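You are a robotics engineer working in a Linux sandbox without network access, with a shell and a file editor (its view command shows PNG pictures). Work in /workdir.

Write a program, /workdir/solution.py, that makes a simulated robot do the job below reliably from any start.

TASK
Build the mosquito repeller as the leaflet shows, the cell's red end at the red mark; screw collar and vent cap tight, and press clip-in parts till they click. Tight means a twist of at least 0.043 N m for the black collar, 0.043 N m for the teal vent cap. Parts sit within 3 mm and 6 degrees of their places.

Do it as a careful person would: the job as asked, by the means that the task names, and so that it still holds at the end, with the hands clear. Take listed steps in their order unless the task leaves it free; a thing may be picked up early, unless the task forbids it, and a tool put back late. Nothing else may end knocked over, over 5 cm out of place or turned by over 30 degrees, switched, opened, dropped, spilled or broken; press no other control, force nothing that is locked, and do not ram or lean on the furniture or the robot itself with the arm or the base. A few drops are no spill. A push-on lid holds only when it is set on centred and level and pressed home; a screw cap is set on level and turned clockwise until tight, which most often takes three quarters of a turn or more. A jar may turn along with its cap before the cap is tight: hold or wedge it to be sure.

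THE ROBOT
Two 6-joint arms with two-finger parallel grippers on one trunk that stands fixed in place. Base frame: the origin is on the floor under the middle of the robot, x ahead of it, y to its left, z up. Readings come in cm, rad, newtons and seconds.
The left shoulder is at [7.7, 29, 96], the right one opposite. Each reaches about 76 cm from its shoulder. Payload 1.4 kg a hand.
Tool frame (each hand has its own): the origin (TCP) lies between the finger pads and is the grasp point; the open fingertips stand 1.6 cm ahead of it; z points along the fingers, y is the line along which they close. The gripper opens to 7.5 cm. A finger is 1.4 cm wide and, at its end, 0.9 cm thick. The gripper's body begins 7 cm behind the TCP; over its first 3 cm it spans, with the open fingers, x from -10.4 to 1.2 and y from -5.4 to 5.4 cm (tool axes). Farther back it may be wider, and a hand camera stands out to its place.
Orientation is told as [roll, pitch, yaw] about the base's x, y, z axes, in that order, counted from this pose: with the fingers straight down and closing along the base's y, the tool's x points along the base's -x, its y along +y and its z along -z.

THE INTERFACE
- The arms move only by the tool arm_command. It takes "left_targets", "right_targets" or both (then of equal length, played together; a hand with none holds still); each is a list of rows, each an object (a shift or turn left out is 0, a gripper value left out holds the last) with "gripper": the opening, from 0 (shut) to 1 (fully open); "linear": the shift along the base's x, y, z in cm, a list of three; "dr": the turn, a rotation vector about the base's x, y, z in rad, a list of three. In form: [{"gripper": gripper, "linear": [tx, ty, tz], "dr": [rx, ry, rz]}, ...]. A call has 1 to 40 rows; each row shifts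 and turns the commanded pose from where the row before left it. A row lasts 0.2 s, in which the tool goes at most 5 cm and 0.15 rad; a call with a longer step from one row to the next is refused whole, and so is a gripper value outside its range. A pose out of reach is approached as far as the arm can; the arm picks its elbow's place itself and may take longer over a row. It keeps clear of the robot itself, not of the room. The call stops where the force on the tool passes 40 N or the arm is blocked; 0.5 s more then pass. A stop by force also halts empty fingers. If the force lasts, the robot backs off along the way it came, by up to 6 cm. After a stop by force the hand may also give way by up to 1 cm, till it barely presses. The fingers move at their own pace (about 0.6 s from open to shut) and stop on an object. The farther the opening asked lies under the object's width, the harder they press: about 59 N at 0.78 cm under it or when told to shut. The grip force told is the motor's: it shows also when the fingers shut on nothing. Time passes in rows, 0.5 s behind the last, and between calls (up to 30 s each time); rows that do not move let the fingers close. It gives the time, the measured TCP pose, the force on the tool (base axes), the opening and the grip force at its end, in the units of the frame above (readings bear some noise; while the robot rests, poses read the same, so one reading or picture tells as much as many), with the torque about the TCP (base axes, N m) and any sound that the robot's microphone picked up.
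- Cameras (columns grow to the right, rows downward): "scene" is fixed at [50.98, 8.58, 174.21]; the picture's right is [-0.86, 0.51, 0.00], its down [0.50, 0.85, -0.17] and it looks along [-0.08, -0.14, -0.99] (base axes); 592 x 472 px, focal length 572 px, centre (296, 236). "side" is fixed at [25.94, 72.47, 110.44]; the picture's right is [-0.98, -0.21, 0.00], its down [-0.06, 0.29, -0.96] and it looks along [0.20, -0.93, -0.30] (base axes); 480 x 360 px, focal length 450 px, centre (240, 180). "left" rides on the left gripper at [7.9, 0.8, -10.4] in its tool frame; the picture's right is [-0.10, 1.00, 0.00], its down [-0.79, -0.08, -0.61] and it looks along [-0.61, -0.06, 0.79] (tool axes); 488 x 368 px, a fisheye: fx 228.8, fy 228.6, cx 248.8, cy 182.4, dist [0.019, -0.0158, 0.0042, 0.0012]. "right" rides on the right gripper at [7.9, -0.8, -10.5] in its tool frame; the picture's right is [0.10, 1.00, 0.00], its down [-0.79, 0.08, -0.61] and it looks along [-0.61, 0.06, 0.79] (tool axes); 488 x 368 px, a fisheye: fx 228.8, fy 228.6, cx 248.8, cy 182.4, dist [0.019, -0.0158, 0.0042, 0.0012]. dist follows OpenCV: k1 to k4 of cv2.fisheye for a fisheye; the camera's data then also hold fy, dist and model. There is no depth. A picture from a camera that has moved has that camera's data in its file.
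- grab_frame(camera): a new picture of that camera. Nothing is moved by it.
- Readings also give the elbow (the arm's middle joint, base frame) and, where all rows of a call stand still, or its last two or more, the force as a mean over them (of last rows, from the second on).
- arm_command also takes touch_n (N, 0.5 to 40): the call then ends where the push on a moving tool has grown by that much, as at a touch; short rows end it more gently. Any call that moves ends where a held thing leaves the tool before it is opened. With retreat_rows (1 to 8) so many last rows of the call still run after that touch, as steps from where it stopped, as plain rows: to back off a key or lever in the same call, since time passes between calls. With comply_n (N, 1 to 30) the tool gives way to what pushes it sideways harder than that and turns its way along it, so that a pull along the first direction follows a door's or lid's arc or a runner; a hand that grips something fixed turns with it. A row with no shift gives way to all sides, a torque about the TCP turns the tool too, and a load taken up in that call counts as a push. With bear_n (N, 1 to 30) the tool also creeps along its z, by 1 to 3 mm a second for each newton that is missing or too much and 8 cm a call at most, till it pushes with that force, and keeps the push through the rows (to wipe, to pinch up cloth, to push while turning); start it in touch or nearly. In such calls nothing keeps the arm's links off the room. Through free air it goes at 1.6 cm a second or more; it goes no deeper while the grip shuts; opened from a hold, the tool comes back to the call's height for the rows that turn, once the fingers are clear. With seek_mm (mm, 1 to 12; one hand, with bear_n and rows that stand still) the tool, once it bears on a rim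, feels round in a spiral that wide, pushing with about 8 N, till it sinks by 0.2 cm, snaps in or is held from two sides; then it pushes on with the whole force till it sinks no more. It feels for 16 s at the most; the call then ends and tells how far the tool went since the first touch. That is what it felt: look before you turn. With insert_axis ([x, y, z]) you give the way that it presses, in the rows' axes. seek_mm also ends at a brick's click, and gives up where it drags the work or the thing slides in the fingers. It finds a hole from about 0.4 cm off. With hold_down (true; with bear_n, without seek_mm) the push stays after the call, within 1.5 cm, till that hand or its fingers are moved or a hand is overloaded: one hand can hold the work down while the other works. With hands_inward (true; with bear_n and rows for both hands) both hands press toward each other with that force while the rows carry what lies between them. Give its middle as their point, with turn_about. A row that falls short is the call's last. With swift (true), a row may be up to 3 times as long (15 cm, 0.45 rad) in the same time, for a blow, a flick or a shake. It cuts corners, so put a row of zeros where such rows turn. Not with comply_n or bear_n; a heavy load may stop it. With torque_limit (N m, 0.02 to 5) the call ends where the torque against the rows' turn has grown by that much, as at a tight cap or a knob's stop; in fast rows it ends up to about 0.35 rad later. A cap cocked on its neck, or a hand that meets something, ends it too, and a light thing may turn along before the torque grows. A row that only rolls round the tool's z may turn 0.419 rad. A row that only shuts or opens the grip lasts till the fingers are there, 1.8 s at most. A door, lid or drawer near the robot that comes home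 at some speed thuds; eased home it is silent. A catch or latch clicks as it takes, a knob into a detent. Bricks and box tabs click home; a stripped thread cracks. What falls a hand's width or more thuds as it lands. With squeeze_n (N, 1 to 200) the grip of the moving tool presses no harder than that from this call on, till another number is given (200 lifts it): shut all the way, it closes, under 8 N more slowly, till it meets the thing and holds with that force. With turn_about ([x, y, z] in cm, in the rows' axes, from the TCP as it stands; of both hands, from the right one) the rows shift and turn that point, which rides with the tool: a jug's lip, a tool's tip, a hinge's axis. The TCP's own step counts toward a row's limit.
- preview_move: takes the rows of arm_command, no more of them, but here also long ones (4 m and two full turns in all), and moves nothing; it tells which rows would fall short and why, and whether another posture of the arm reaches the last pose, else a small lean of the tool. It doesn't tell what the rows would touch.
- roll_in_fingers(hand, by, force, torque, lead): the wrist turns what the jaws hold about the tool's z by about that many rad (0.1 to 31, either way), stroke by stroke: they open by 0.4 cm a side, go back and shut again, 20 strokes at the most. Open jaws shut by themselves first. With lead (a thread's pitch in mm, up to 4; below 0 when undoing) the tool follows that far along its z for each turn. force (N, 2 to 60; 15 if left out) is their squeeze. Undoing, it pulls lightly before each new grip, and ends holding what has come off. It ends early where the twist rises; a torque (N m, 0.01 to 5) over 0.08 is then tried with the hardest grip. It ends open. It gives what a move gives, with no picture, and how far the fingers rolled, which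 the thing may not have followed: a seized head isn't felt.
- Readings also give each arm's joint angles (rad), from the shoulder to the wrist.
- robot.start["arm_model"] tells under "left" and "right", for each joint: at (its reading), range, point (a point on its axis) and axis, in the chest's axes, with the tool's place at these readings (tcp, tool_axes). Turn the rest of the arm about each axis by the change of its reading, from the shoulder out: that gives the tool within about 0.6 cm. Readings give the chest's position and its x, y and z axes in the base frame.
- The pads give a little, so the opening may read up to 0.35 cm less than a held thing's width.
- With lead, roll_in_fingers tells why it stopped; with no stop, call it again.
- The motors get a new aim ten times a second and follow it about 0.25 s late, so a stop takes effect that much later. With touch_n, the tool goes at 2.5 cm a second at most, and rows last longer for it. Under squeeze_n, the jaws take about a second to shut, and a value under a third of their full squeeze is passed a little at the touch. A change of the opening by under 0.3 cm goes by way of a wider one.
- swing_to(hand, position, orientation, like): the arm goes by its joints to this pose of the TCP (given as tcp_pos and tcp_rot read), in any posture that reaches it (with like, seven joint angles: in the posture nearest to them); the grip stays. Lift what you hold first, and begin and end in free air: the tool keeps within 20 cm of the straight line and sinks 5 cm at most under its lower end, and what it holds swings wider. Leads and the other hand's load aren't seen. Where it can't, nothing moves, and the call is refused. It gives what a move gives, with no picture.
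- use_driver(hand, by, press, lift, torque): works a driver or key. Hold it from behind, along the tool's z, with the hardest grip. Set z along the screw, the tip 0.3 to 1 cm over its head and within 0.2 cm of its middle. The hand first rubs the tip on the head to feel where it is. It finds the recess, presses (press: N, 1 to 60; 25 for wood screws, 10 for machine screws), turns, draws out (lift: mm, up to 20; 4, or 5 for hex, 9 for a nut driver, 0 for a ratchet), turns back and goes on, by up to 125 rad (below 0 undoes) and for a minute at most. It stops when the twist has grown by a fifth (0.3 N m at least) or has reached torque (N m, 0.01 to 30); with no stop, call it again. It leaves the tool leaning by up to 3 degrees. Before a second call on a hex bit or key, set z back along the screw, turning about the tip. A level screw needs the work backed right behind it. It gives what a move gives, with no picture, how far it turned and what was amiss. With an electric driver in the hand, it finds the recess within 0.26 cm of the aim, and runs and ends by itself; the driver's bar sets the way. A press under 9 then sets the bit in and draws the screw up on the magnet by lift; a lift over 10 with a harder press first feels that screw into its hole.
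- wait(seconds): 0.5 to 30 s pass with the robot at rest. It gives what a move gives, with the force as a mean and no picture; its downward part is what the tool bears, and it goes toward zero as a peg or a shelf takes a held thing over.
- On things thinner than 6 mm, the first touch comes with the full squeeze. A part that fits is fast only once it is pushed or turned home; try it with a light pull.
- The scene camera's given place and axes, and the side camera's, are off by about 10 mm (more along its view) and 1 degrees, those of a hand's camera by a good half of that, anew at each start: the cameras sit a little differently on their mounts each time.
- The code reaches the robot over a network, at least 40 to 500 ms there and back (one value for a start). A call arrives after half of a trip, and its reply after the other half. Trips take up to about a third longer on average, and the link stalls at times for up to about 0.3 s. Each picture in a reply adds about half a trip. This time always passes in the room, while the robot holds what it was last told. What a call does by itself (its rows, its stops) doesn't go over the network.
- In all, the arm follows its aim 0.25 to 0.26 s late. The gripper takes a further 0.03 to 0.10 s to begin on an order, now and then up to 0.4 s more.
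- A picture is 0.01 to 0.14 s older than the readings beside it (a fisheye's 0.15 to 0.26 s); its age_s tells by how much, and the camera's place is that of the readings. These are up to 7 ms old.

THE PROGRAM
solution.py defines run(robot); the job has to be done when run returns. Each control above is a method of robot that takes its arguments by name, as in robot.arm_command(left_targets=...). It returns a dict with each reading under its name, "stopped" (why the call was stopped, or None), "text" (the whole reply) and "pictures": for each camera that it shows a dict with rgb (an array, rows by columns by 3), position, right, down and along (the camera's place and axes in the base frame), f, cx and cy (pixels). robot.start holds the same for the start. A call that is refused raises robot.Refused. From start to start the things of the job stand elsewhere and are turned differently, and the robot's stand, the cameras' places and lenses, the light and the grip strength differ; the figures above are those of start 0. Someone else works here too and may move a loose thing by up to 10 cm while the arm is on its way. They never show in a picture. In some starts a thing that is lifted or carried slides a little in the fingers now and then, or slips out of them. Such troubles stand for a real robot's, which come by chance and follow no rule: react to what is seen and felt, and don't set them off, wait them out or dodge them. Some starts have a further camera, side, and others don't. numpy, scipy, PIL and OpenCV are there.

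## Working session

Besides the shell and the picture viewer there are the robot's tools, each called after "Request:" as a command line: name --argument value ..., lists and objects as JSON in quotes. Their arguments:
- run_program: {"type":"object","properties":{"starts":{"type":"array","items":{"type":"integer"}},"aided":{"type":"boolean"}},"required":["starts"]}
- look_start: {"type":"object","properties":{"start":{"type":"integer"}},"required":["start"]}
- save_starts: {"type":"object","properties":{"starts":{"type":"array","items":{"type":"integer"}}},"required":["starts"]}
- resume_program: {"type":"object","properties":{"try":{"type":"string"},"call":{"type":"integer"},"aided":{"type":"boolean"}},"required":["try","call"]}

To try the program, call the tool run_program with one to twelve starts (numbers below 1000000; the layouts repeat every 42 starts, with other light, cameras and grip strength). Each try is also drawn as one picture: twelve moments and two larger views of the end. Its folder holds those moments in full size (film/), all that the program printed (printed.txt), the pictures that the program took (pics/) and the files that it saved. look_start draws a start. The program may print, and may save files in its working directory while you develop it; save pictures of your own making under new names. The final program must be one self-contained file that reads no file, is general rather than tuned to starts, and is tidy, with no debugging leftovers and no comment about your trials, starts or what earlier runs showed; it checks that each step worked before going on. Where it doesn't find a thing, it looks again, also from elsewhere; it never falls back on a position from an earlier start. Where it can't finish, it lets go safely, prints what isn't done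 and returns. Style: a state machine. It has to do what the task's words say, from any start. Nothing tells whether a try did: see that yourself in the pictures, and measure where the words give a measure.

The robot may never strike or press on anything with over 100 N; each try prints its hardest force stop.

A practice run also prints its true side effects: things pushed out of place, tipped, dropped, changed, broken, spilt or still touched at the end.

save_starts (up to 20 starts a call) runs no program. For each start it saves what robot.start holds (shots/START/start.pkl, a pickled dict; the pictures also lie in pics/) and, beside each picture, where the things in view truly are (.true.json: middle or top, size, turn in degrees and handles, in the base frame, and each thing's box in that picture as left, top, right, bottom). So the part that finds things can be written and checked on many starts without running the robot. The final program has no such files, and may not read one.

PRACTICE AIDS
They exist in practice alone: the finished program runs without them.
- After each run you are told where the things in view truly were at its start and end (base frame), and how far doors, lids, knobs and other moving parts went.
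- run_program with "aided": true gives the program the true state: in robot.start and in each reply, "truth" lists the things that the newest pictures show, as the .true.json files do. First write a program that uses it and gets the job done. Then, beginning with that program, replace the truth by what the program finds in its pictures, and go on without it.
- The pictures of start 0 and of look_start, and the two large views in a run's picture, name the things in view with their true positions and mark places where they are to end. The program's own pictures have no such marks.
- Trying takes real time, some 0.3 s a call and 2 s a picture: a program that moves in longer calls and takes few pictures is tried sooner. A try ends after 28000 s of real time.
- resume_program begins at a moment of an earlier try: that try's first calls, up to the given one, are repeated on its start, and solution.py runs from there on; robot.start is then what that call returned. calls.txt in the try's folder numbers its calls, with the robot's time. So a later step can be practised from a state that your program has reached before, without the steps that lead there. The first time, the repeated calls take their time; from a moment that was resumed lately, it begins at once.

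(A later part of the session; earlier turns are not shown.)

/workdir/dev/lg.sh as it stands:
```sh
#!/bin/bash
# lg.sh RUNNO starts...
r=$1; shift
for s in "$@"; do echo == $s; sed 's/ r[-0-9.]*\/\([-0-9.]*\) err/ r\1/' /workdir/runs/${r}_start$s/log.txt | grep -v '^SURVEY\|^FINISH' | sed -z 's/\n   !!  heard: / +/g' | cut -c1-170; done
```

Request:
run_program --starts '[36,78,120,162,204,246,288]' --aided true

```text
start 36: the program ran to its end; ended at 245 s after 136 calls; force stops 0; side effects: mh shell is still touched; picture: runs/029_start36/film.png
truly, at the start (base frame, cm): weighted heater foot middle [34.4, 18.7, 76.6], turned 85.0 degrees; green heater cell middle [39.8, -23.5, 77.1], turned -90.0 degrees; amber refill middle [41.0, -10.7, 79.1], turned -90.0 degrees; beige wick middle [41.0, -17.0, 79.4], turned -90.0 degrees; teal cell cover middle [28.3, -23.5, 76.8], turned -90.0 degrees; white wick holder middle [29.7, 5.3, 75.7], turned -21.0 degrees; black collar middle [28.7, -18.1, 77.5], turned 62.0 degrees; white heater shell middle [41.0, -2.7, 80.1], turned -90.0 degrees; brown heating ring middle [33.8, -10.7, 77.1], turned -90.0 degrees; teal vent cap middle [26.6, -8.3, 77.6], turned -64.0 degrees; orange button cap middle [34.1, 7.3, 75.8], turned -165.0 degrees; green lamp lens middle [34.3, -30.2, 75.8], turned -73.0 degrees; grey parts pad middle [33.8, -12.5, 75.7], turned -90.0 degrees; mosquito repeller leaflet middle [56.5, -3.0, 88.3], turned -90.0 degrees
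truly, at the end (base frame, cm): weighted heater foot middle [35.9, 18.3, 76.7], turned 85.0 degrees; green heater cell middle [39.8, -23.5, 77.1], turned -90.0 degrees; amber refill middle [41.0, -10.7, 79.1], turned -90.0 degrees; beige wick middle [41.0, -17.0, 79.4], turned -90.0 degrees; teal cell cover middle [28.3, -23.5, 76.8], turned -90.0 degrees; white wick holder middle [29.7, 5.3, 75.7], turned -21.0 degrees; black collar middle [28.7, -18.1, 77.5], turned 62.0 degrees; white heater shell middle [35.4, 14.8, 81.3], turned -95.0 degrees; brown heating ring middle [33.8, -10.7, 77.1], turned -90.0 degrees; teal vent cap middle [26.6, -8.3, 77.6], turned -64.0 degrees; orange button cap middle [34.1, 7.3, 75.8], turned -165.0 degrees; green lamp lens middle [34.3, -30.2, 75.8], turned -73.0 degrees; mosquito repeller leaflet middle [56.5, -3.0, 88.3], turned -90.0 degrees; grey parts pad middle [33.8, -12.5, 75.7], turned -90.0 degrees; big white box middle [78.6, 3.7, 81.2], turned -91.0 degrees

start 78: the program ran to its end; ended at 185 s after 96 calls; force stops 0; side effects: mh shell is still touched; picture: runs/029_start78/film.png
truly, at the start (base frame, cm): weighted heater foot middle [34.4, 18.7, 76.6], turned 85.0 degrees; green heater cell middle [39.8, -23.5, 77.1], turned -90.0 degrees; amber refill middle [41.0, -10.7, 79.1], turned -90.0 degrees; beige wick middle [41.0, -17.0, 79.4], turned -90.0 degrees; teal cell cover middle [28.3, -23.5, 76.8], turned -90.0 degrees; white wick holder middle [29.7, 5.3, 75.7], turned -21.0 degrees; black collar middle [28.7, -18.1, 77.5], turned 62.0 degrees; white heater shell middle [41.0, -2.7, 80.1], turned -90.0 degrees; brown heating ring middle [33.8, -10.7, 77.1], turned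 -90.0 degrees; teal vent cap middle [26.6, -8.3, 77.6], turned -64.0 degrees; orange button cap middle [34.1, 7.3, 75.8], turned -165.0 degrees; green lamp lens middle [34.3, -30.2, 75.8], turned -73.0 degrees; grey parts pad middle [33.8, -12.5, 75.7], turned -90.0 degrees; mosquito repeller leaflet middle [56.5, -3.0, 88.3], turned -90.0 degrees
truly, at the end (base frame, cm): weighted heater foot middle [34.5, 18.6, 76.6], turned 85.0 degrees; green heater cell middle [39.8, -23.5, 77.1], turned -90.0 degrees; amber refill middle [41.0, -10.7, 79.1], turned -90.0 degrees; beige wick middle [41.0, -17.0, 79.4], turned -90.0 degrees; teal cell cover middle [28.3, -23.5, 76.8], turned -90.0 degrees; white wick holder middle [29.7, 5.3, 75.7], turned -21.0 degrees; black collar middle [28.7, -18.1, 77.5], turned 62.0 degrees; white heater shell middle [34.2, 15.0, 81.1], turned -95.0 degrees; brown heating ring middle [33.8, -10.7, 77.1], turned -90.0 degrees; teal vent cap middle [26.6, -8.3, 77.6], turned -64.0 degrees; orange button cap middle [34.1, 7.3, 75.8], turned -165.0 degrees; green lamp lens middle [34.3, -30.2, 75.8], turned -73.0 degrees; mosquito repeller leaflet middle [56.5, -3.0, 88.3], turned -90.0 degrees; grey parts pad middle [33.8, -12.5, 75.7], turned -90.0 degrees

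start 120: the program ran to its end; ended at 287 s after 134 calls; force stops 0; side effects: none; picture: runs/029_start120/film.png
truly, at the start (base frame, cm): weighted heater foot middle [34.4, 18.7, 76.6], turned 85.0 degrees; green heater cell middle [39.8, -23.5, 77.1], turned -90.0 degrees; amber refill middle [41.0, -10.7, 79.1], turned -90.0 degrees; beige wick middle [41.0, -17.0, 79.4], turned -90.0 degrees; teal cell cover middle [28.3, -23.5, 76.8], turned -90.0 degrees; white wick holder middle [29.7, 5.4, 75.7], turned -21.0 degrees; black collar middle [28.7, -18.1, 77.5], turned 62.0 degrees; white heater shell middle [41.0, -2.7, 80.1], turned -90.0 degrees; brown heating ring middle [33.8, -10.7, 77.1], turned -90.0 degrees; teal vent cap middle [26.6, -8.3, 77.6], turned -64.0 degrees; orange button cap middle [34.1, 7.3, 75.8], turned -165.0 degrees; green lamp lens middle [34.4, -30.2, 75.8], turned -73.0 degrees; grey parts pad middle [33.8, -12.5, 75.7], turned -90.0 degrees; mosquito repeller leaflet middle [56.5, -3.0, 88.3], turned -90.0 degrees
truly, at the end (base frame, cm): weighted heater foot middle [34.4, 18.7, 76.6], turned 85.0 degrees; green heater cell middle [39.8, -23.5, 77.1], turned -90.0 degrees; amber refill middle [41.0, -10.7, 79.1], turned -90.0 degrees; beige wick middle [41.0, -17.0, 79.4], turned -90.0 degrees; teal cell cover middle [28.3, -23.5, 76.8], turned -90.0 degrees; white wick holder middle [29.7, 5.4, 75.7], turned -21.0 degrees; black collar middle [28.7, -18.1, 77.5], turned 62.0 degrees; white heater shell middle [34.1, 15.1, 81.1], turned -94.0 degrees; brown heating ring middle [33.8, -10.7, 77.1], turned -90.0 degrees; teal vent cap middle [34.1, 15.1, 85.9], turned -8.0 degrees; orange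 button cap middle [34.1, 7.3, 75.8], turned -165.0 degrees; green lamp lens middle [34.4, -30.2, 75.8], turned -73.0 degrees; mosquito repeller leaflet middle [56.5, -3.0, 88.3], turned -90.0 degrees; grey parts pad middle [33.8, -12.5, 75.7], turned -90.0 degrees

start 162: the program ran to its end; ended at 289 s after 128 calls; force stops 0; side effects: none; picture: runs/029_start162/film.png
truly, at the start (base frame, cm): weighted heater foot middle [34.4, 18.7, 76.6], turned 85.0 degrees; green heater cell middle [39.8, -23.5, 77.1], turned -90.0 degrees; amber refill middle [41.0, -10.7, 79.1], turned -90.0 degrees; beige wick middle [41.0, -17.0, 79.4], turned -90.0 degrees; teal cell cover middle [28.3, -23.5, 76.8], turned -90.0 degrees; white wick holder middle [29.7, 5.3, 75.7], turned -21.0 degrees; black collar middle [28.7, -18.1, 77.5], turned 62.0 degrees; white heater shell middle [41.0, -2.7, 80.1], turned -90.0 degrees; brown heating ring middle [33.8, -10.7, 77.1], turned -90.0 degrees; teal vent cap middle [26.6, -8.3, 77.6], turned -64.0 degrees; orange button cap middle [34.1, 7.3, 75.8], turned -165.0 degrees; green lamp lens middle [34.3, -30.2, 75.8], turned -73.0 degrees; grey parts pad middle [33.8, -12.5, 75.7], turned -90.0 degrees; mosquito repeller leaflet middle [56.5, -3.0, 88.3], turned -90.0 degrees
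truly, at the end (base frame, cm): weighted heater foot middle [34.4, 18.6, 76.6], turned 85.0 degrees; green heater cell middle [39.8, -23.5, 77.1], turned -90.0 degrees; amber refill middle [41.0, -10.7, 79.1], turned -90.0 degrees; beige wick middle [41.0, -17.0, 79.4], turned -90.0 degrees; teal cell cover middle [28.3, -23.5, 76.8], turned -90.0 degrees; white wick holder middle [29.7, 5.3, 75.7], turned -21.0 degrees; black collar middle [28.7, -18.1, 77.5], turned 62.0 degrees; white heater shell middle [34.2, 15.1, 81.1], turned -95.0 degrees; brown heating ring middle [33.8, -10.7, 77.1], turned -90.0 degrees; teal vent cap middle [34.2, 15.1, 85.9], turned 20.0 degrees; orange button cap middle [34.1, 7.3, 75.8], turned -165.0 degrees; green lamp lens middle [34.3, -30.2, 75.8], turned -73.0 degrees; mosquito repeller leaflet middle [56.5, -3.0, 88.3], turned -90.0 degrees; grey parts pad middle [33.8, -12.5, 75.7], turned -90.0 degrees

start 204: the program ran to its end; ended at 242 s after 113 calls; force stops 0; side effects: none; picture: runs/029_start204/film.png
truly, at the start (base frame, cm): weighted heater foot middle [34.4, 18.7, 76.6], turned 85.0 degrees; green heater cell middle [39.8, -23.5, 77.1], turned -90.0 degrees; amber refill middle [41.0, -10.7, 79.1], turned -90.0 degrees; beige wick middle [41.0, -17.0, 79.4], turned -90.0 degrees; teal cell cover middle [28.3, -23.5, 76.8], turned -90.0 degrees; white wick holder middle [29.7, 5.3, 75.7], turned -21.0 degrees; black collar middle [28.7, -18.1, 77.5], turned 62.0 degrees; white heater shell middle [41.0, -2.7, 80.1], turned -90.0 degrees; brown heating ring middle [33.8, -10.7, 77.1], turned -90.0 degrees; teal vent cap middle [26.6, -8.3, 77.6], turned -64.0 degrees; orange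 button cap middle [34.1, 7.3, 75.8], turned -165.0 degrees; green lamp lens middle [34.3, -30.2, 75.8], turned -73.0 degrees; grey parts pad middle [33.8, -12.5, 75.7], turned -90.0 degrees; mosquito repeller leaflet middle [56.5, -3.0, 88.3], turned -90.0 degrees
truly, at the end (base frame, cm): weighted heater foot middle [34.4, 18.7, 76.6], turned 85.0 degrees; green heater cell middle [39.8, -23.5, 77.1], turned -90.0 degrees; amber refill middle [41.0, -10.7, 79.1], turned -90.0 degrees; beige wick middle [41.0, -17.0, 79.4], turned -90.0 degrees; teal cell cover middle [28.3, -23.5, 76.8], turned -90.0 degrees; white wick holder middle [29.7, 5.3, 75.7], turned -21.0 degrees; black collar middle [28.7, -18.1, 77.5], turned 62.0 degrees; white heater shell middle [34.2, 15.1, 81.2], turned -95.0 degrees; brown heating ring middle [33.8, -10.7, 77.1], turned -90.0 degrees; teal vent cap middle [34.1, 15.1, 86.0], turned 3.0 degrees; orange button cap middle [34.1, 7.3, 75.8], turned -165.0 degrees; green lamp lens middle [34.3, -30.2, 75.8], turned -73.0 degrees; mosquito repeller leaflet middle [56.5, -3.0, 88.3], turned -90.0 degrees; grey parts pad middle [33.8, -12.5, 75.7], turned -90.0 degrees

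start 246: the program ran to its end; ended at 553 s after 292 calls; force stops 0; side effects: none; picture: runs/029_start246/film.png
truly, at the start (base frame, cm): weighted heater foot middle [34.4, 18.7, 76.6], turned 85.0 degrees; green heater cell middle [39.8, -23.5, 77.1], turned -90.0 degrees; amber refill middle [41.0, -10.7, 79.1], turned -90.0 degrees; beige wick middle [41.0, -17.0, 79.4], turned -90.0 degrees; teal cell cover middle [28.3, -23.5, 76.8], turned -90.0 degrees; white wick holder middle [29.7, 5.3, 75.7], turned -21.0 degrees; black collar middle [28.7, -18.1, 77.5], turned 62.0 degrees; white heater shell middle [41.0, -2.7, 80.1], turned -90.0 degrees; brown heating ring middle [33.8, -10.7, 77.1], turned -90.0 degrees; teal vent cap middle [26.6, -8.3, 77.6], turned -64.0 degrees; orange button cap middle [34.1, 7.3, 75.8], turned -165.0 degrees; green lamp lens middle [34.3, -30.2, 75.8], turned -73.0 degrees; grey parts pad middle [33.8, -12.5, 75.7], turned -90.0 degrees; mosquito repeller leaflet middle [56.5, -3.0, 88.3], turned -90.0 degrees
truly, at the end (base frame, cm): weighted heater foot middle [34.5, 18.6, 76.6], turned 84.0 degrees; green heater cell middle [39.8, -23.5, 77.1], turned -90.0 degrees; amber refill middle [41.0, -10.7, 79.1], turned -90.0 degrees; beige wick middle [41.0, -17.0, 79.4], turned -90.0 degrees; teal cell cover middle [28.3, -23.5, 76.8], turned -90.0 degrees; white wick holder middle [29.7, 5.3, 75.7], turned -21.0 degrees; black collar middle [28.7, -18.1, 77.5], turned 62.0 degrees; white heater shell middle [34.1, 15.0, 81.1], turned -96.0 degrees; brown heating ring middle [34.1, 15.0, 84.9], turned 84.0 degrees; teal vent cap middle [34.1, 15.0, 85.4], turned 180.0 degrees; orange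 button cap middle [34.1, 7.3, 75.8], turned -165.0 degrees; green lamp lens middle [34.3, -30.2, 75.8], turned -73.0 degrees; mosquito repeller leaflet middle [56.5, -3.0, 88.3], turned -90.0 degrees; grey parts pad middle [33.8, -12.5, 75.7], turned -90.0 degrees

start 288: the program ran to its end; ended at 415 s after 216 calls; force stops 0; side effects: none; picture: runs/029_start288/film.png
truly, at the start (base frame, cm): weighted heater foot middle [34.4, 18.7, 76.6], turned 85.0 degrees; green heater cell middle [39.8, -23.5, 77.1], turned -90.0 degrees; amber refill middle [41.0, -10.7, 79.1], turned -90.0 degrees; beige wick middle [41.0, -17.0, 79.4], turned -90.0 degrees; teal cell cover middle [28.3, -23.5, 76.8], turned -90.0 degrees; white wick holder middle [29.7, 5.3, 75.7], turned -21.0 degrees; black collar middle [28.7, -18.1, 77.5], turned 62.0 degrees; white heater shell middle [41.0, -2.7, 80.1], turned -90.0 degrees; brown heating ring middle [33.8, -10.7, 77.1], turned -90.0 degrees; teal vent cap middle [26.6, -8.3, 77.6], turned -64.0 degrees; orange button cap middle [34.1, 7.3, 75.8], turned -165.0 degrees; green lamp lens middle [34.3, -30.2, 75.8], turned -73.0 degrees; mosquito repeller leaflet middle [56.5, -3.0, 88.3], turned -90.0 degrees; grey parts pad middle [33.8, -12.5, 75.7], turned -90.0 degrees
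truly, at the end (base frame, cm): weighted heater foot middle [34.4, 18.7, 76.6], turned 85.0 degrees; green heater cell middle [39.8, -23.5, 77.1], turned -90.0 degrees; amber refill middle [41.0, -10.7, 79.1], turned -90.0 degrees; beige wick middle [41.0, -17.0, 79.4], turned -90.0 degrees; teal cell cover middle [28.3, -23.5, 76.8], turned -90.0 degrees; white wick holder middle [29.7, 5.3, 75.7], turned -21.0 degrees; black collar middle [28.7, -18.1, 77.5], turned 62.0 degrees; white heater shell middle [34.1, 15.1, 81.1], turned -95.0 degrees; brown heating ring middle [34.1, 15.1, 84.9], turned 85.0 degrees; teal vent cap middle [34.1, 15.1, 85.9], turned -121.0 degrees; orange button cap middle [34.1, 7.3, 75.8], turned -165.0 degrees; green lamp lens middle [34.3, -30.2, 75.8], turned -73.0 degrees; mosquito repeller leaflet middle [56.5, -3.0, 88.3], turned -90.0 degrees; grey parts pad middle [33.8, -12.5, 75.7], turned -90.0 degrees
```

```bash
cd /workdir; dev/lg.sh 029 36 78 120 162 204 246 288 | sed 's/ foot y.[0-9]*//; s/, /,/g' | cut -c1-140; tail -qn3 runs/029*/printed.txt
```

```text
== 36
  search shell 0.63 [0.3 0.2 0.3] tilt 0/0 yaw -8/-90.0
PICK #39 shell left final tilt=0 0.97
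  #62 look l NOLOC [0.0 0.0 -0.0 0.0 -0.0 0.0] foot 1.27 [1.0 -0.6 0.0 0.0 -0.0 -0.5] held 0.84 [-0.1 -0.0 -0.0 0.0 -0.0 -0.0]
  #64 look l NOLOC [-0.0 -0.0 -0.0 -0.0 0.0 -0.0] foot 1.28 [-0.1 0.0 0.0 0.0 -0.0 -0.0] held 0.85 [0.1 0.0 -0.0 -0.0 0.1 0.0]
  #68 look l NOLOC [0.0 0.0 0.0 0.0 0.0 0.0] foot 1.29 [-1.0 0.5 0.0 0.0 -0.0 0.5] held 0.85 [-0.1 -0.0 0.1 0.0 -0.0 0.0]
  #77 look l NOLOC [0.0 -0.0 0.0 -0.0 -0.0 -0.0] foot 1.30 [-0.0 0.1 0.0 0.0 -0.0 -0.5] held 0.85 [0.1 0.0 -0.1 -0.0 0.0 -0.0]
PRESS #77 [-0.1 0.7 6.1] r0.8 [0.1 -0.8 -0.7] t1 -3.60 -0.11 z3.0-10.5 t1 y-179 +snap
RELEASE #79 [-0.9 1.3 -0.3] r0.8 [-0.4 -0.3 -0.2] t2 -3.61 -0.01 z2.4-9.9 t1 y-179
clipped [332.8 156.6 823.0] F [-1.5 1.0 -0.9] M-0.03 shell [34.2,15.1,81.1] t1 y-94 snap
force [-0. -3. -0.] [333.2 155.3 822.9] F [-0.9 2.1 -1.0] M0.01 shell [34.2,15.1,81.1] t1 y-94 snap +pop
force [0. 5. 0.] [332.9 157.5 823.3] F [0.9 -4.7 -0.6] M-0.05 shell [34.3,15.0,81.2] t0 y-94 snap pop
pushed [333.0 155.5 821.0] F [-0.4 -0.3 19.7] M0.00 shell [34.3,15.0,81.1] t0 y-94 snap pop
lift 0.5 [333.8 156.1 825.8] F [0.6 -1.1 -1.8] M0.04 shell [34.3,15.0,81.5] t0 y-94 snap pop
  #105 look l NOLOC [0.0 0.0 0.0 0.0 0.0 0.0] foot 1.31 [0.8 -0.9 -0.0 -0.0 -0.0 0.1] held 0.85 [0.0 -0.0 -0.0 0.0 0.1 -0.0] +snap
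pushed [333.1 155.5 821.8] F [0.9 -1.4 11.0] M0.01 shell [34.3,15.0,81.1] t1 y-95 snap pop snap
force [-0. -3. -0.] [333.7 154.8 822.4] F [-1.8 3.0 -0.1] M0.05 shell [34.3,15.0,81.1] t0 y-95 snap pop snap
force [-0. -5. -0.] [334.6 154.0 822.7] F [-1.2 4.0 -0.8] M0.09 shell [34.4,15.0,81.1] t0 y-95 snap pop snap
force [-0. -7. -0.] [335.6 152.7 822.7] F [-2.0 5.6 -1.8] M0.14 shell [34.5,14.9,81.1] t0 y-95 snap pop snap
force [-0. -9. -0.] [336.1 151.3 822.7] F [-0.1 5.3 -0.7] M0.20 shell [34.5,14.8,81.1] t0 y-95 snap pop snap
== 78
PICK #33 shell left final tilt=0 0.85
  #47 look l NOLOC [-0.1 0.0 0.0 0.0 0.0 -0.0] foot 1.23 [-2.3 -1.2 0.1 0.0 0.0 0.2] held 0.94 [-0.9 0.3 -0.3 -0.2 -0.1 0.1]
  #49 look l NOLOC [-0.1 0.1 -0.0 0.0 -0.0 0.0] foot 1.23 [-0.0 0.0 0.0 0.0 0.0 0.0] held 0.92 [0.0 0.0 -0.0 0.0 -0.0 -0.0]
  #54 look l NOLOC [0.0 -0.0 -0.0 -0.0 -0.0 -0.0] foot 1.15 [0.1 0.5 0.1 0.0 0.0 -0.1] held 0.93 [-0.0 -0.0 -0.0 0.0 -0.0 -0.0]
  #56 look l NOLOC [0.0 0.0 0.0 -0.0 -0.0 -0.0] foot 1.17 [-0.2 0.1 0.1 0.0 0.0 0.1] held 0.95 [-0.0 0.0 -0.0 -0.0 -0.0 0.0]
  #63 look l NOLOC [0.0 0.0 0.0 0.0 0.0 0.0] foot 1.24 [-0.5 -0.9 0.0 0.0 0.0 -0.1] held 0.93 [0.0 0.0 0.0 -0.0 0.1 0.0]
PRESS #68 [0.1 0.1 1.8] r0.9 [0.0 0.2 -0.1] t2 -3.60 -0.11 z2.5-10.0 t1 y-180 +snap
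RELEASE #70 [-0.7 -0.8 0.8] r0.9 [0.4 0.9 -0.2] t2 -3.70 -0.12 z2.4-9.9 t1 y-180
clipped [331.4 146.0 824.6] F [-0.5 0.1 -0.8] M-0.01 shell [34.2,15.0,81.2] t1 y-95 snap
force [0. 0. 3.] [331.3 146.3 824.9] F [-2.3 0.9 -3.7] M0.03 shell [34.2,15.0,81.2] t1 y-95 snap +pop
force [0. 0. 5.] [331.7 146.2 825.6] F [1.1 -0.8 -2.4] M-0.04 shell [34.3,15.1,81.3] t1 y-95 snap pop +snap
pushed [330.7 145.6 822.8] F [-0.4 -0.7 19.4] M-0.07 shell [34.2,15.0,81.1] t1 y-95 snap pop snap
force [0. 0. 3.] [331.3 146.3 824.4] F [-1.4 0.5 -3.7] M0.00 shell [34.2,15.0,81.1] t1 y-95 snap pop snap +pop
force [0. 0. 5.] [331.4 146.6 825.2] F [-1.0 0.6 -3.0] M0.02 shell [34.3,15.1,81.2] t1 y-95 snap pop snap pop +snap
pushed [331.2 146.0 823.6] F [0.9 -1.1 10.9] M-0.05 shell [34.2,15.0,81.1] t1 y-95 snap pop snap pop snap
== 120
PICK #33 shell left final tilt=0 0.90
there is no free way for the left hand
RECOVER #34
PICK #42 shell left final tilt=0 0.89
  #58 look l NOLOC [-0.0 0.1 0.1 -0.0 -0.0 0.0] foot 1.12 [-3.1 -0.8 0.1 0.0 0.0 0.3] held 0.94 [1.0 0.3 0.3 -0.2 0.4 0.1]
  #70 look l NOLOC [0.0 0.0 0.0 0.0 0.0 0.0] foot 1.31 [-0.2 -0.2 0.0 0.0 0.0 -0.0] held 0.92 [-0.2 -0.0 0.1 -0.0 -0.0 0.0]
  #72 look l NOLOC [0.0 -0.0 0.0 -0.0 -0.0 0.0] foot 1.31 [0.0 0.0 0.0 0.0 0.0 0.0] held 0.92 [0.0 0.0 -0.0 0.0 0.0 0.0]
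  #76 look l NOLOC [0.0 -0.0 -0.0 -0.0 -0.0 -0.0] foot 1.31 [-1.3 0.4 0.0 0.0 0.0 0.5] held 0.92 [0.0 0.0 0.0 0.0 -0.0 -0.0]
  #82 look l NOLOC [0.0 -0.0 -0.0 0.0 0.0 0.0] foot 1.29 [-0.3 -0.2 0.0 0.0 0.0 -0.6] held 0.91 [-0.1 -0.0 -0.5 0.1 -0.3 -0.0]
PRESS #82 [0.2 0.1 2.4] r0.9 [0.4 -0.1 0.5] t1 -3.60 -0.11 z2.6-10.1 t1 y-180 +snap
RELEASE #84 [-0.3 -0.5 0.4] r0.9 [-0.0 0.5 -0.5] t1 -3.60 -0.11 z2.4-9.9 t1 y-179
PICK #94 cap left final tilt=0 0.31
above [0.4 1.4 10.8] [334.5 145.6 874.3] F [-0.3 0.0 -0.6] M-0.02 shell [34.2,15.1,81.1] t0 y-94 cap [34.3,15.0,86.5] t1 y-8
down [0.3 0.9 9.2] [334.2 145.7 872.7] F [-3.4 1.6 0.7] M-0.02 shell [34.2,15.1,81.1] t0 y-94 cap [34.3,15.1,86.4] t0 y-8
down [-0.0 0.3 7.5] [333.6 145.9 871.0] F [-3.9 2.0 0.3] M-0.03 shell [34.2,15.1,81.1] t0 y-94 cap [34.3,15.1,86.2] t1 y-8
down [0.1 -0.8 5.1] [332.7 146.0 868.6] F [-3.4 2.3 0.2] M-0.02 shell [34.2,15.1,81.1] t0 y-94 cap [34.2,15.1,86.0] t1 y-8 +pop
down [-0.0 -0.7 4.0] [332.9 146.1 867.5] F [-4.2 2.2 1.5] M-0.01 shell [34.2,15.1,81.1] t0 y-94 cap [34.2,15.0,85.9] t0 y-8 pop
let go [332.3 146.1 866.1] F [-2.9 2.0 0.7] M-0.03 shell [34.1,15.1,81.1] t0 y-94 cap [34.1,15.1,85.9] t0 y-8 pop
== 162
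  search shell 0.44 [0.6 0.4 0.3] tilt 0/0 yaw -10/-90.0
PICK #39 shell left final tilt=0 1.00
  #54 look l NOLOC [0.1 0.1 0.0 -0.0 -0.0 0.0] foot 1.25 [-0.0 0.1 0.0 0.0 0.0 0.0] held 0.80 [-0.0 -0.0 -0.0 0.0 -0.0 0.0]
  #63 look l NOLOC [-0.0 -0.0 0.0 -0.0 0.0 -0.0] foot 1.24 [1.1 -0.5 0.0 0.0 -0.0 -0.5] held 0.80 [0.1 -0.0 0.1 0.0 0.1 -0.0]
  #65 look l NOLOC [0.0 0.0 0.0 0.0 0.0 0.0] foot 1.25 [0.0 -0.0 0.0 0.0 -0.0 0.0] held 0.81 [0.0 0.0 -0.1 0.0 -0.0 0.0]
  #73 look l NOLOC [-0.1 -0.0 0.0 -0.0 0.0 -0.0] foot 1.29 [-0.0 -0.5 -0.0 0.0 -0.0 -0.1] held 0.80 [-0.1 -0.0 -0.0 0.0 -0.1 -0.0]
PRESS #73 [0.6 0.8 6.3] r0.8 [0.7 -1.1 -0.5] t1 -3.60 -0.11 z3.1-10.6 t1 y-180 +snap
RELEASE #76 [-0.0 0.8 -1.3] r0.8 [0.2 -0.1 -1.1] t1 -3.61 -0.01 z2.4-9.9 t1 y-180
PICK #86 cap left final tilt=1 0.31
above [0.7 1.5 10.2] [334.7 156.5 874.2] F [1.3 -1.0 0.0] M0.01 shell [34.2,15.1,81.1] t0 y-95 cap [34.2,15.0,86.5] t1 y20
down [0.5 0.9 9.3] [334.2 156.7 873.3] F [-2.6 0.9 1.3] M-0.02 shell [34.2,15.1,81.1] t0 y-95 cap [34.2,15.0,86.4] t1 y20
down [0.6 0.7 8.7] [334.0 156.6 872.7] F [-0.5 0.4 1.5] M-0.01 shell [34.2,15.1,81.1] t0 y-95 cap [34.2,15.0,86.4] t1 y20
down [0.3 0.0 7.2] [333.4 156.9 870.9] F [-2.8 1.2 0.7] M0.03 shell [34.2,15.1,81.1] t0 y-95 cap [34.2,15.0,86.2] t1 y20
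down [-0.1 -0.3 4.5] [333.2 157.1 868.5] F [-2.5 1.0 1.0] M0.01 shell [34.2,15.1,81.1] t0 y-95 cap [34.1,15.1,86.0] t1 y20 +pop
down [0.1 0.2 3.6] [333.8 157.1 867.5] F [-2.6 0.7 3.1] M0.01 shell [34.2,15.1,81.1] t0 y-95 cap [34.2,15.1,85.9] t0 y20 pop
let go [332.3 157.9 863.2] F [-2.4 0.7 0.2] M0.00 shell [34.2,15.1,81.1] t0 y-95 cap [34.2,15.1,85.9] t0 y20 pop
== 204
PICK #33 shell left final tilt=0 0.93
  #51 look l NOLOC [0.1 0.2 0.0 -0.0 0.0 0.0] foot 1.32 [0.1 0.1 0.0 0.0 -0.0 0.0] held 0.89 [-0.0 -0.0 -0.0 -0.0 -0.0 0.0]
  #68 look l NOLOC [0.0 -0.1 0.0 -0.0 -0.0 -0.0] foot 1.33 [-0.5 0.3 -0.0 -0.0 0.0 0.0] held 0.89 [0.0 -0.0 -0.6 0.0 -0.2 -0.0]
PRESS #68 [0.5 0.4 6.5] r0.9 [0.8 -0.5 -0.4] t1 -3.60 -0.11 z3.1-10.5 t1 y-180 +snap
RELEASE #70 [0.1 0.3 -0.1] r0.9 [0.4 0.7 0.1] t1 -3.61 -0.01 z2.4-9.9 t1 y-180
PICK #80 cap left final tilt=1 0.31
above [0.2 1.4 9.2] [334.6 156.2 874.0] F [-2.0 0.9 -0.7] M0.02 shell [34.2,15.1,81.1] t0 y-95 cap [34.3,15.0,86.4] t0 y3
down [0.0 1.2 7.8] [334.5 156.4 872.5] F [-2.8 1.3 0.7] M0.01 shell [34.2,15.1,81.1] t0 y-95 cap [34.3,15.0,86.3] t0 y3 +pop
down [-0.2 0.1 4.2] [333.7 156.5 868.9] F [-4.0 2.1 1.1] M0.00 shell [34.2,15.1,81.2] t1 y-95 cap [34.2,15.0,85.9] t1 y3 pop
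let go [333.8 156.4 868.9] F [-2.6 1.5 0.7] M-0.03 shell [34.2,15.1,81.2] t0 y-95 cap [34.1,15.1,86.0] t0 y3 pop
== 246
PICK #33 shell left final tilt=0 0.87
  #48 look l NOLOC [0.0 0.0 0.0 0.0 0.0 0.0] foot 1.12 [-2.4 -1.8 0.1 0.1 0.0 0.4] held 0.90 [1.0 0.4 2.4 -0.1 0.3 0.0]
  #50 look l NOLOC [0.0 0.1 -0.0 0.0 0.0 0.0] foot 1.15 [-0.0 0.1 0.1 0.0 0.0 -0.0] held 0.92 [0.0 0.1 -0.1 -0.1 -0.0 0.0]
  #57 look l NOLOC [-0.0 -0.0 0.0 -0.0 0.0 -0.0] foot 1.15 [0.5 -0.4 0.1 0.0 0.0 -0.5] held 0.88 [0.1 0.0 0.0 -0.0 0.1 0.0]
  #61 look l NOLOC [0.0 0.0 -0.0 0.0 -0.0 -0.0] foot 1.15 [0.2 -0.1 0.1 0.0 0.0 0.1] held 0.91 [-0.1 -0.0 -0.0 0.0 -0.1 -0.0]
  #63 look l NOLOC [0.0 0.0 0.0 0.0 0.0 0.0] foot 1.17 [-0.0 0.0 0.1 0.0 0.0 0.0] held 0.90 [0.0 0.0 -0.0 -0.0 0.0 0.0]
  #70 look l NOLOC [0.0 0.0 0.0 0.0 0.0 0.0] foot 1.17 [-0.2 0.2 0.1 0.0 0.0 0.1] held 0.88 [0.0 0.0 0.0 -0.0 0.0 0.0]
  #76 look l NOLOC [0.0 -0.0 0.0 -0.0 0.0 0.0] foot 1.27 [-0.3 -0.2 0.1 0.0 0.0 -0.2] held 0.91 [-0.1 0.0 -0.2 0.0 -0.1 -0.0]
CAUGHT #76 [0.4 0.1 7.4] r0.9 [0.7 -0.6 0.5] t1 -3.60 -0.11 z3.0-10.5 t1 y-180
  #81 look l NOLOC [0.0 0.0 -0.1 0.0 0.0 0.0] foot 1.21 [-1.1 0.6 0.1 0.0 0.0 0.2] held 0.87 [-0.1 0.0 -0.1 -0.1 -0.1 0.0]
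PRESS #81 [-0.4 -0.1 3.1] r0.9 [-0.1 -0.0 1.1] t1 -3.60 -0.11 z2.6-10.1 t1 y-180 +snap
RELEASE #83 [-0.7 -0.6 0.8] r0.9 [-0.3 0.4 0.9] t1 -3.60 -0.11 z2.4-9.9 t1 y-180
PICK #93 ring left final tilt=0 0.67 +snap,pop
PRESS #135 [-0.8 1.6 2.3] r0.8 [2.2 0.7 2.3] t2 -3.60 -0.11 z8.8-11.0 t0 y0
RELEASE #136 [-0.9 1.6 2.3] r0.8 [2.2 0.7 2.3] t2 -3.60 -0.11 z8.8-11.0 t0 y0
PRESS_HOME #139
  seen ring 2 1.02 rise -0.04 -3.60 -0.11 z8.8-11.0 t0 y0
a clip has not been heard to click
PICK #167 cap left final tilt=1 0.31
above [-1.0 -1.6 9.9] [335.9 154.6 874.4] F [-0.1 0.2 -0.2] M-0.03 shell [34.2,15.1,81.1] t0 y-95 cap [34.3,15.0,86.4] t1 y0
down [-0.9 -1.3 8.7] [335.6 154.7 873.1] F [-3.0 1.7 1.1] M0.01 shell [34.2,15.1,81.1] t0 y-95 cap [34.3,15.0,86.3] t1 y0
down [-0.8 -1.1 7.7] [335.5 154.9 872.0] F [-2.0 0.8 1.2] M0.04 shell [34.2,15.1,81.1] t0 y-95 cap [34.3,15.0,86.2] t1 y0
down [-0.8 -0.4 6.0] [334.9 154.9 870.4] F [-2.5 1.5 1.2] M-0.04 shell [34.2,15.1,81.1] t0 y-95 cap [34.2,15.0,86.1] t1 y0
down [-0.8 -0.1 5.1] [334.7 154.8 869.4] F [-2.7 1.4 1.3] M-0.03 shell [34.2,15.0,81.2] t1 y-94 cap [34.2,15.0,86.0] t1 y0
down [-0.9 -0.2 4.7] [334.8 154.8 869.1] F [-3.4 1.7 1.8] M0.00 shell [34.2,15.0,81.2] t1 y-94 cap [34.2,15.0,86.0] t1 y0
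down [-0.9 -0.2 4.7] [334.8 154.8 869.1] F [-3.2 1.6 2.0] M0.02 shell [34.2,15.0,81.2] t1 y-94 cap [34.2,15.0,85.9] t1 y0
down [-0.9 -0.2 4.3] [334.8 154.8 868.7] F [-4.0 2.0 2.2] M0.03 shell [34.2,15.0,81.2] t1 y-94 cap [34.2,15.0,85.9] t1 y0
down [-1.0 -0.2 4.0] [334.8 154.7 868.5] F [-4.8 2.6 2.5] M0.01 shell [34.2,15.0,81.2] t1 y-94 cap [34.2,15.0,85.9] t1 y0
down [-1.0 -0.2 4.0] [334.9 154.6 868.4] F [-4.3 2.5 2.8] M0.01 shell [34.2,15.0,81.2] t1 y-94 cap [34.3,15.0,85.9] t1 y0
down [-1.0 -0.3 3.9] [334.9 154.6 868.3] F [-4.3 2.4 3.3] M-0.03 shell [34.2,15.0,81.2] t1 y-94 cap [34.3,15.0,85.9] t1 y0
down [-1.1 -0.4 3.8] [335.0 154.5 868.2] F [-4.2 2.5 3.3] M-0.02 shell [34.2,15.0,81.2] t1 y-94 cap [34.3,15.0,85.9] t1 y0
down [-1.3 -0.4 3.9] [335.1 154.3 868.3] F [-4.7 2.7 3.5] M-0.03 shell [34.2,15.0,81.2] t1 y-94 cap [34.3,14.9,85.9] t1 y0
down [-1.3 -0.7 3.9] [335.8 154.0 868.3] F [-5.4 3.2 3.5] M-0.04 shell [34.2,15.0,81.2] t1 y-94 cap [34.3,14.9,85.9] t1 y1
down [-1.7 -1.1 3.9] [335.9 153.7 868.3] F [-5.8 3.4 3.5] M-0.02 shell [34.2,15.0,81.2] t1 y-94 cap [34.3,14.9,86.0] t2 y1
down [-1.8 -1.4 3.9] [336.1 153.7 868.4] F [-5.9 3.4 3.3] M-0.01 shell [34.3,15.0,81.2] t2 y-94 cap [34.4,14.9,86.0] t2 y1
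down [-2.0 -2.0 4.2] [336.9 153.3 868.6] F [-5.4 3.5 3.7] M0.00 shell [34.3,15.0,81.2] t2 y-94 cap [34.4,14.9,86.0] t2 y1
let go [336.1 153.9 864.2] F [-2.5 0.9 1.3] M-0.01 shell [34.2,15.1,81.2] t0 y-94 cap [34.2,15.1,86.0] t0 y0
SCREW #242 [-1.4 -1.0 -0.2] r1.0 [-2.0 -0.7 -5.9] t3 -3.61 -0.01 z9.8-12.2 t0 y-85 +snap +pop +snap +pop +snap
   !! stopped in row 4 (left hand): the torque grew by the amount asked heard: pop
  twists 0.8:0.09 0.9:0.08 1.4:0.09 1.2:0.10 1.3:0.12 1.4:0.05 1.2:0.08 1.2:0.19 0.3:STOP 0.0:STOP
RELEASE #287 [-0.4 0.7 0.4] r1.0 [-1.1 0.5 0.8] t0 -3.63 0.12 z9.2-11.6 t0 y96
screwed [333.9 155.3 900.5] F [1.0 -0.9 -0.6] M0.01 shell [34.1,15.0,81.1] t0 y-96 cap [34.1,15.0,85.4] t0 y180 snap pop snap pop snap pop
== 288
  search shell 0.57 [1.2 0.2 0.1] tilt 0/0 yaw 83/-90.0
PICK #40 shell left final tilt=0 0.92
  #57 look l NOLOC [0.0 -0.1 -0.1 -0.0 -0.0 -0.0] foot 1.06 [-3.8 -0.9 0.0 0.0 0.0 0.6] held 0.80 [0.6 0.2 1.7 -0.2 0.4 0.0]
  #59 look l NOLOC [0.0 0.0 0.0 -0.0 -0.0 -0.0] foot 1.05 [0.0 0.0 0.0 0.0 0.0 -0.1] held 0.81 [-0.0 -0.0 0.0 -0.0 -0.0 0.0]
  #68 look l NOLOC [0.0 0.0 0.0 0.0 0.0 0.0] foot 1.25 [-0.1 -0.1 0.0 0.0 0.0 0.0] held 0.79 [-0.1 0.1 -0.1 -0.0 -0.2 0.0]
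  #70 look l NOLOC [-0.1 0.1 0.0 0.0 0.0 0.0] foot 1.26 [-0.2 0.1 0.0 0.0 0.0 -0.0] held 0.80 [0.0 0.0 -0.1 0.0 -0.0 -0.0]
PRESS #80 [-0.0 0.5 3.7] r0.8 [0.4 -0.1 -0.0] t1 -3.60 -0.11 z2.7-10.2 t1 y-180 +snap
RELEASE #82 [-1.2 0.1 -0.1] r0.8 [-0.7 0.2 -0.8] t1 -3.60 -0.11 z2.4-9.9 t1 y-180
PICK #92 ring left final tilt=0 0.67
down 0.82 [325.4 156.0 875.9] F [-1.9 0.8 0.9] M0.01 shell [34.2,15.1,81.1] t0 y-95 ring [34.3,15.0,85.8] t2 y86
down 0.68 [324.7 156.4 874.3] F [-3.5 1.3 0.5] M0.03 shell [34.2,15.1,81.1] t0 y-95 ring [34.2,15.1,85.6] t2 y86
down 0.51 [324.3 156.4 872.7] F [-2.7 1.1 0.7] M-0.01 shell [34.2,15.1,81.1] t0 y-95 ring [34.2,15.1,85.4] t3 y86
down 0.38 [323.9 156.5 871.5] F [-0.8 0.6 1.2] M-0.01 shell [34.2,15.1,81.1] t0 y-95 ring [34.1,15.1,85.3] t3 y86
down 0.36 [323.8 156.5 871.2] F [-1.7 1.0 1.6] M-0.02 shell [34.2,15.1,81.1] t0 y-95 ring [34.1,15.1,85.3] t3 y86
down 0.34 [323.8 156.4 870.6] F [-0.9 0.9 1.6] M-0.05 shell [34.2,15.1,81.1] t0 y-95 ring [34.2,15.1,85.3] t3 y86
down 0.28 [323.8 156.4 870.5] F [-2.4 1.4 1.6] M-0.04 shell [34.2,15.1,81.1] t0 y-95 ring [34.2,15.1,85.2] t3 y86
down 0.27 [323.9 156.3 870.4] F [-1.0 0.8 1.4] M-0.02 shell [34.2,15.1,81.1] t0 y-95 ring [34.2,15.1,85.2] t3 y86
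down 0.26 [324.0 156.2 870.2] F [-1.2 0.9 1.2] M-0.07 shell [34.2,15.1,81.1] t0 y-95 ring [34.2,15.1,85.2] t3 y86
down 0.26 [324.0 156.1 870.2] F [-1.1 0.8 1.3] M-0.05 shell [34.2,15.1,81.1] t0 y-95 ring [34.2,15.1,85.2] t3 y86
RELEASE #153 [0.2 -0.6 2.5] r0.9 [1.0 0.5 -0.2] t2 -3.60 -0.11 z9.0-11.4 t3 y1
PRESS_HOME #156 +snap
PICK #172 cap left final tilt=0 0.31
above [0.6 1.9 12.1] [324.9 155.3 875.6] F [0.8 0.2 -0.3] M-0.06 shell [34.2,15.1,81.1] t0 y-95 cap [34.3,15.0,86.7] t0 y-120
down [0.7 1.8 11.8] [324.8 155.2 875.2] F [-1.6 1.8 0.9] M-0.05 shell [34.2,15.1,81.1] t0 y-95 cap [34.3,15.0,86.6] t0 y-120
down [0.6 1.2 10.7] [324.3 155.3 874.2] F [-2.4 2.4 0.6] M-0.02 shell [34.2,15.1,81.1] t0 y-95 cap [34.3,15.0,86.5] t0 y-120
down [0.5 1.2 9.8] [324.4 155.3 873.3] F [-2.5 1.9 1.0] M-0.02 shell [34.2,15.1,81.1] t0 y-95 cap [34.2,15.0,86.4] t0 y-120
down [0.5 1.1 9.6] [324.3 155.3 873.1] F [-2.1 1.8 0.8] M-0.02 shell [34.2,15.1,81.1] t0 y-95 cap [34.2,15.0,86.4] t0 y-121
down [0.3 0.7 8.2] [324.0 155.5 871.7] F [-2.6 2.4 0.8] M-0.04 shell [34.2,15.1,81.1] t0 y-95 cap [34.2,15.0,86.3] t0 y-121
down [-0.1 -0.1 6.0] [323.4 155.8 869.4] F [-3.6 2.7 0.7] M-0.05 shell [34.2,15.1,81.1] t0 y-95 cap [34.1,15.0,86.1] t1 y-121 +pop
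down [-0.2 -0.5 4.3] [323.1 156.0 867.8] F [-3.1 2.6 1.1] M0.00 shell [34.1,15.0,81.1] t0 y-95 cap [34.1,15.0,85.9] t0 y-121 pop
let go [323.1 155.9 867.8] F [-3.8 2.4 0.7] M-0.04 shell [34.1,15.1,81.1] t0 y-95 cap [34.1,15.1,85.9] t0 y-121 pop
```

```bash
cd /workdir; ls; wc -l src/*.py; ls runs | tail -30; nproc; free -g
```

```text
build.py
dev
mont.py
pics
runs
shots
solution.py
src
src_v023
start0
tru.py
v
   121 src/a_geometry.py
   278 src/b_arm.py
   181 src/c_shapes.py
   241 src/d_vision.py
    62 src/e_room.py
   240 src/f_hand.py
    60 src/g_parts.py
   190 src/h_find.py
   274 src/i_plan.py
   191 src/j_bench.py
   468 src/k_job.py
  2306 total
025_start145
025_start162
025_start43
025_start45
025_start51
025_start67
025_start78
025_start86
025_start89
026_start103
026_start125
026_start135
026_start145
026_start162
026_start43
026_start45
026_start51
026_start67
026_start78
026_start86
026_start89
027_start145
028_start145
029_start120
029_start162
029_start204
029_start246
029_start288
029_start36
029_start78
2
               total        used        free      shared  buff/cache   available
Mem:               3           0           3           0           0           3
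Swap:              0           0           0
```

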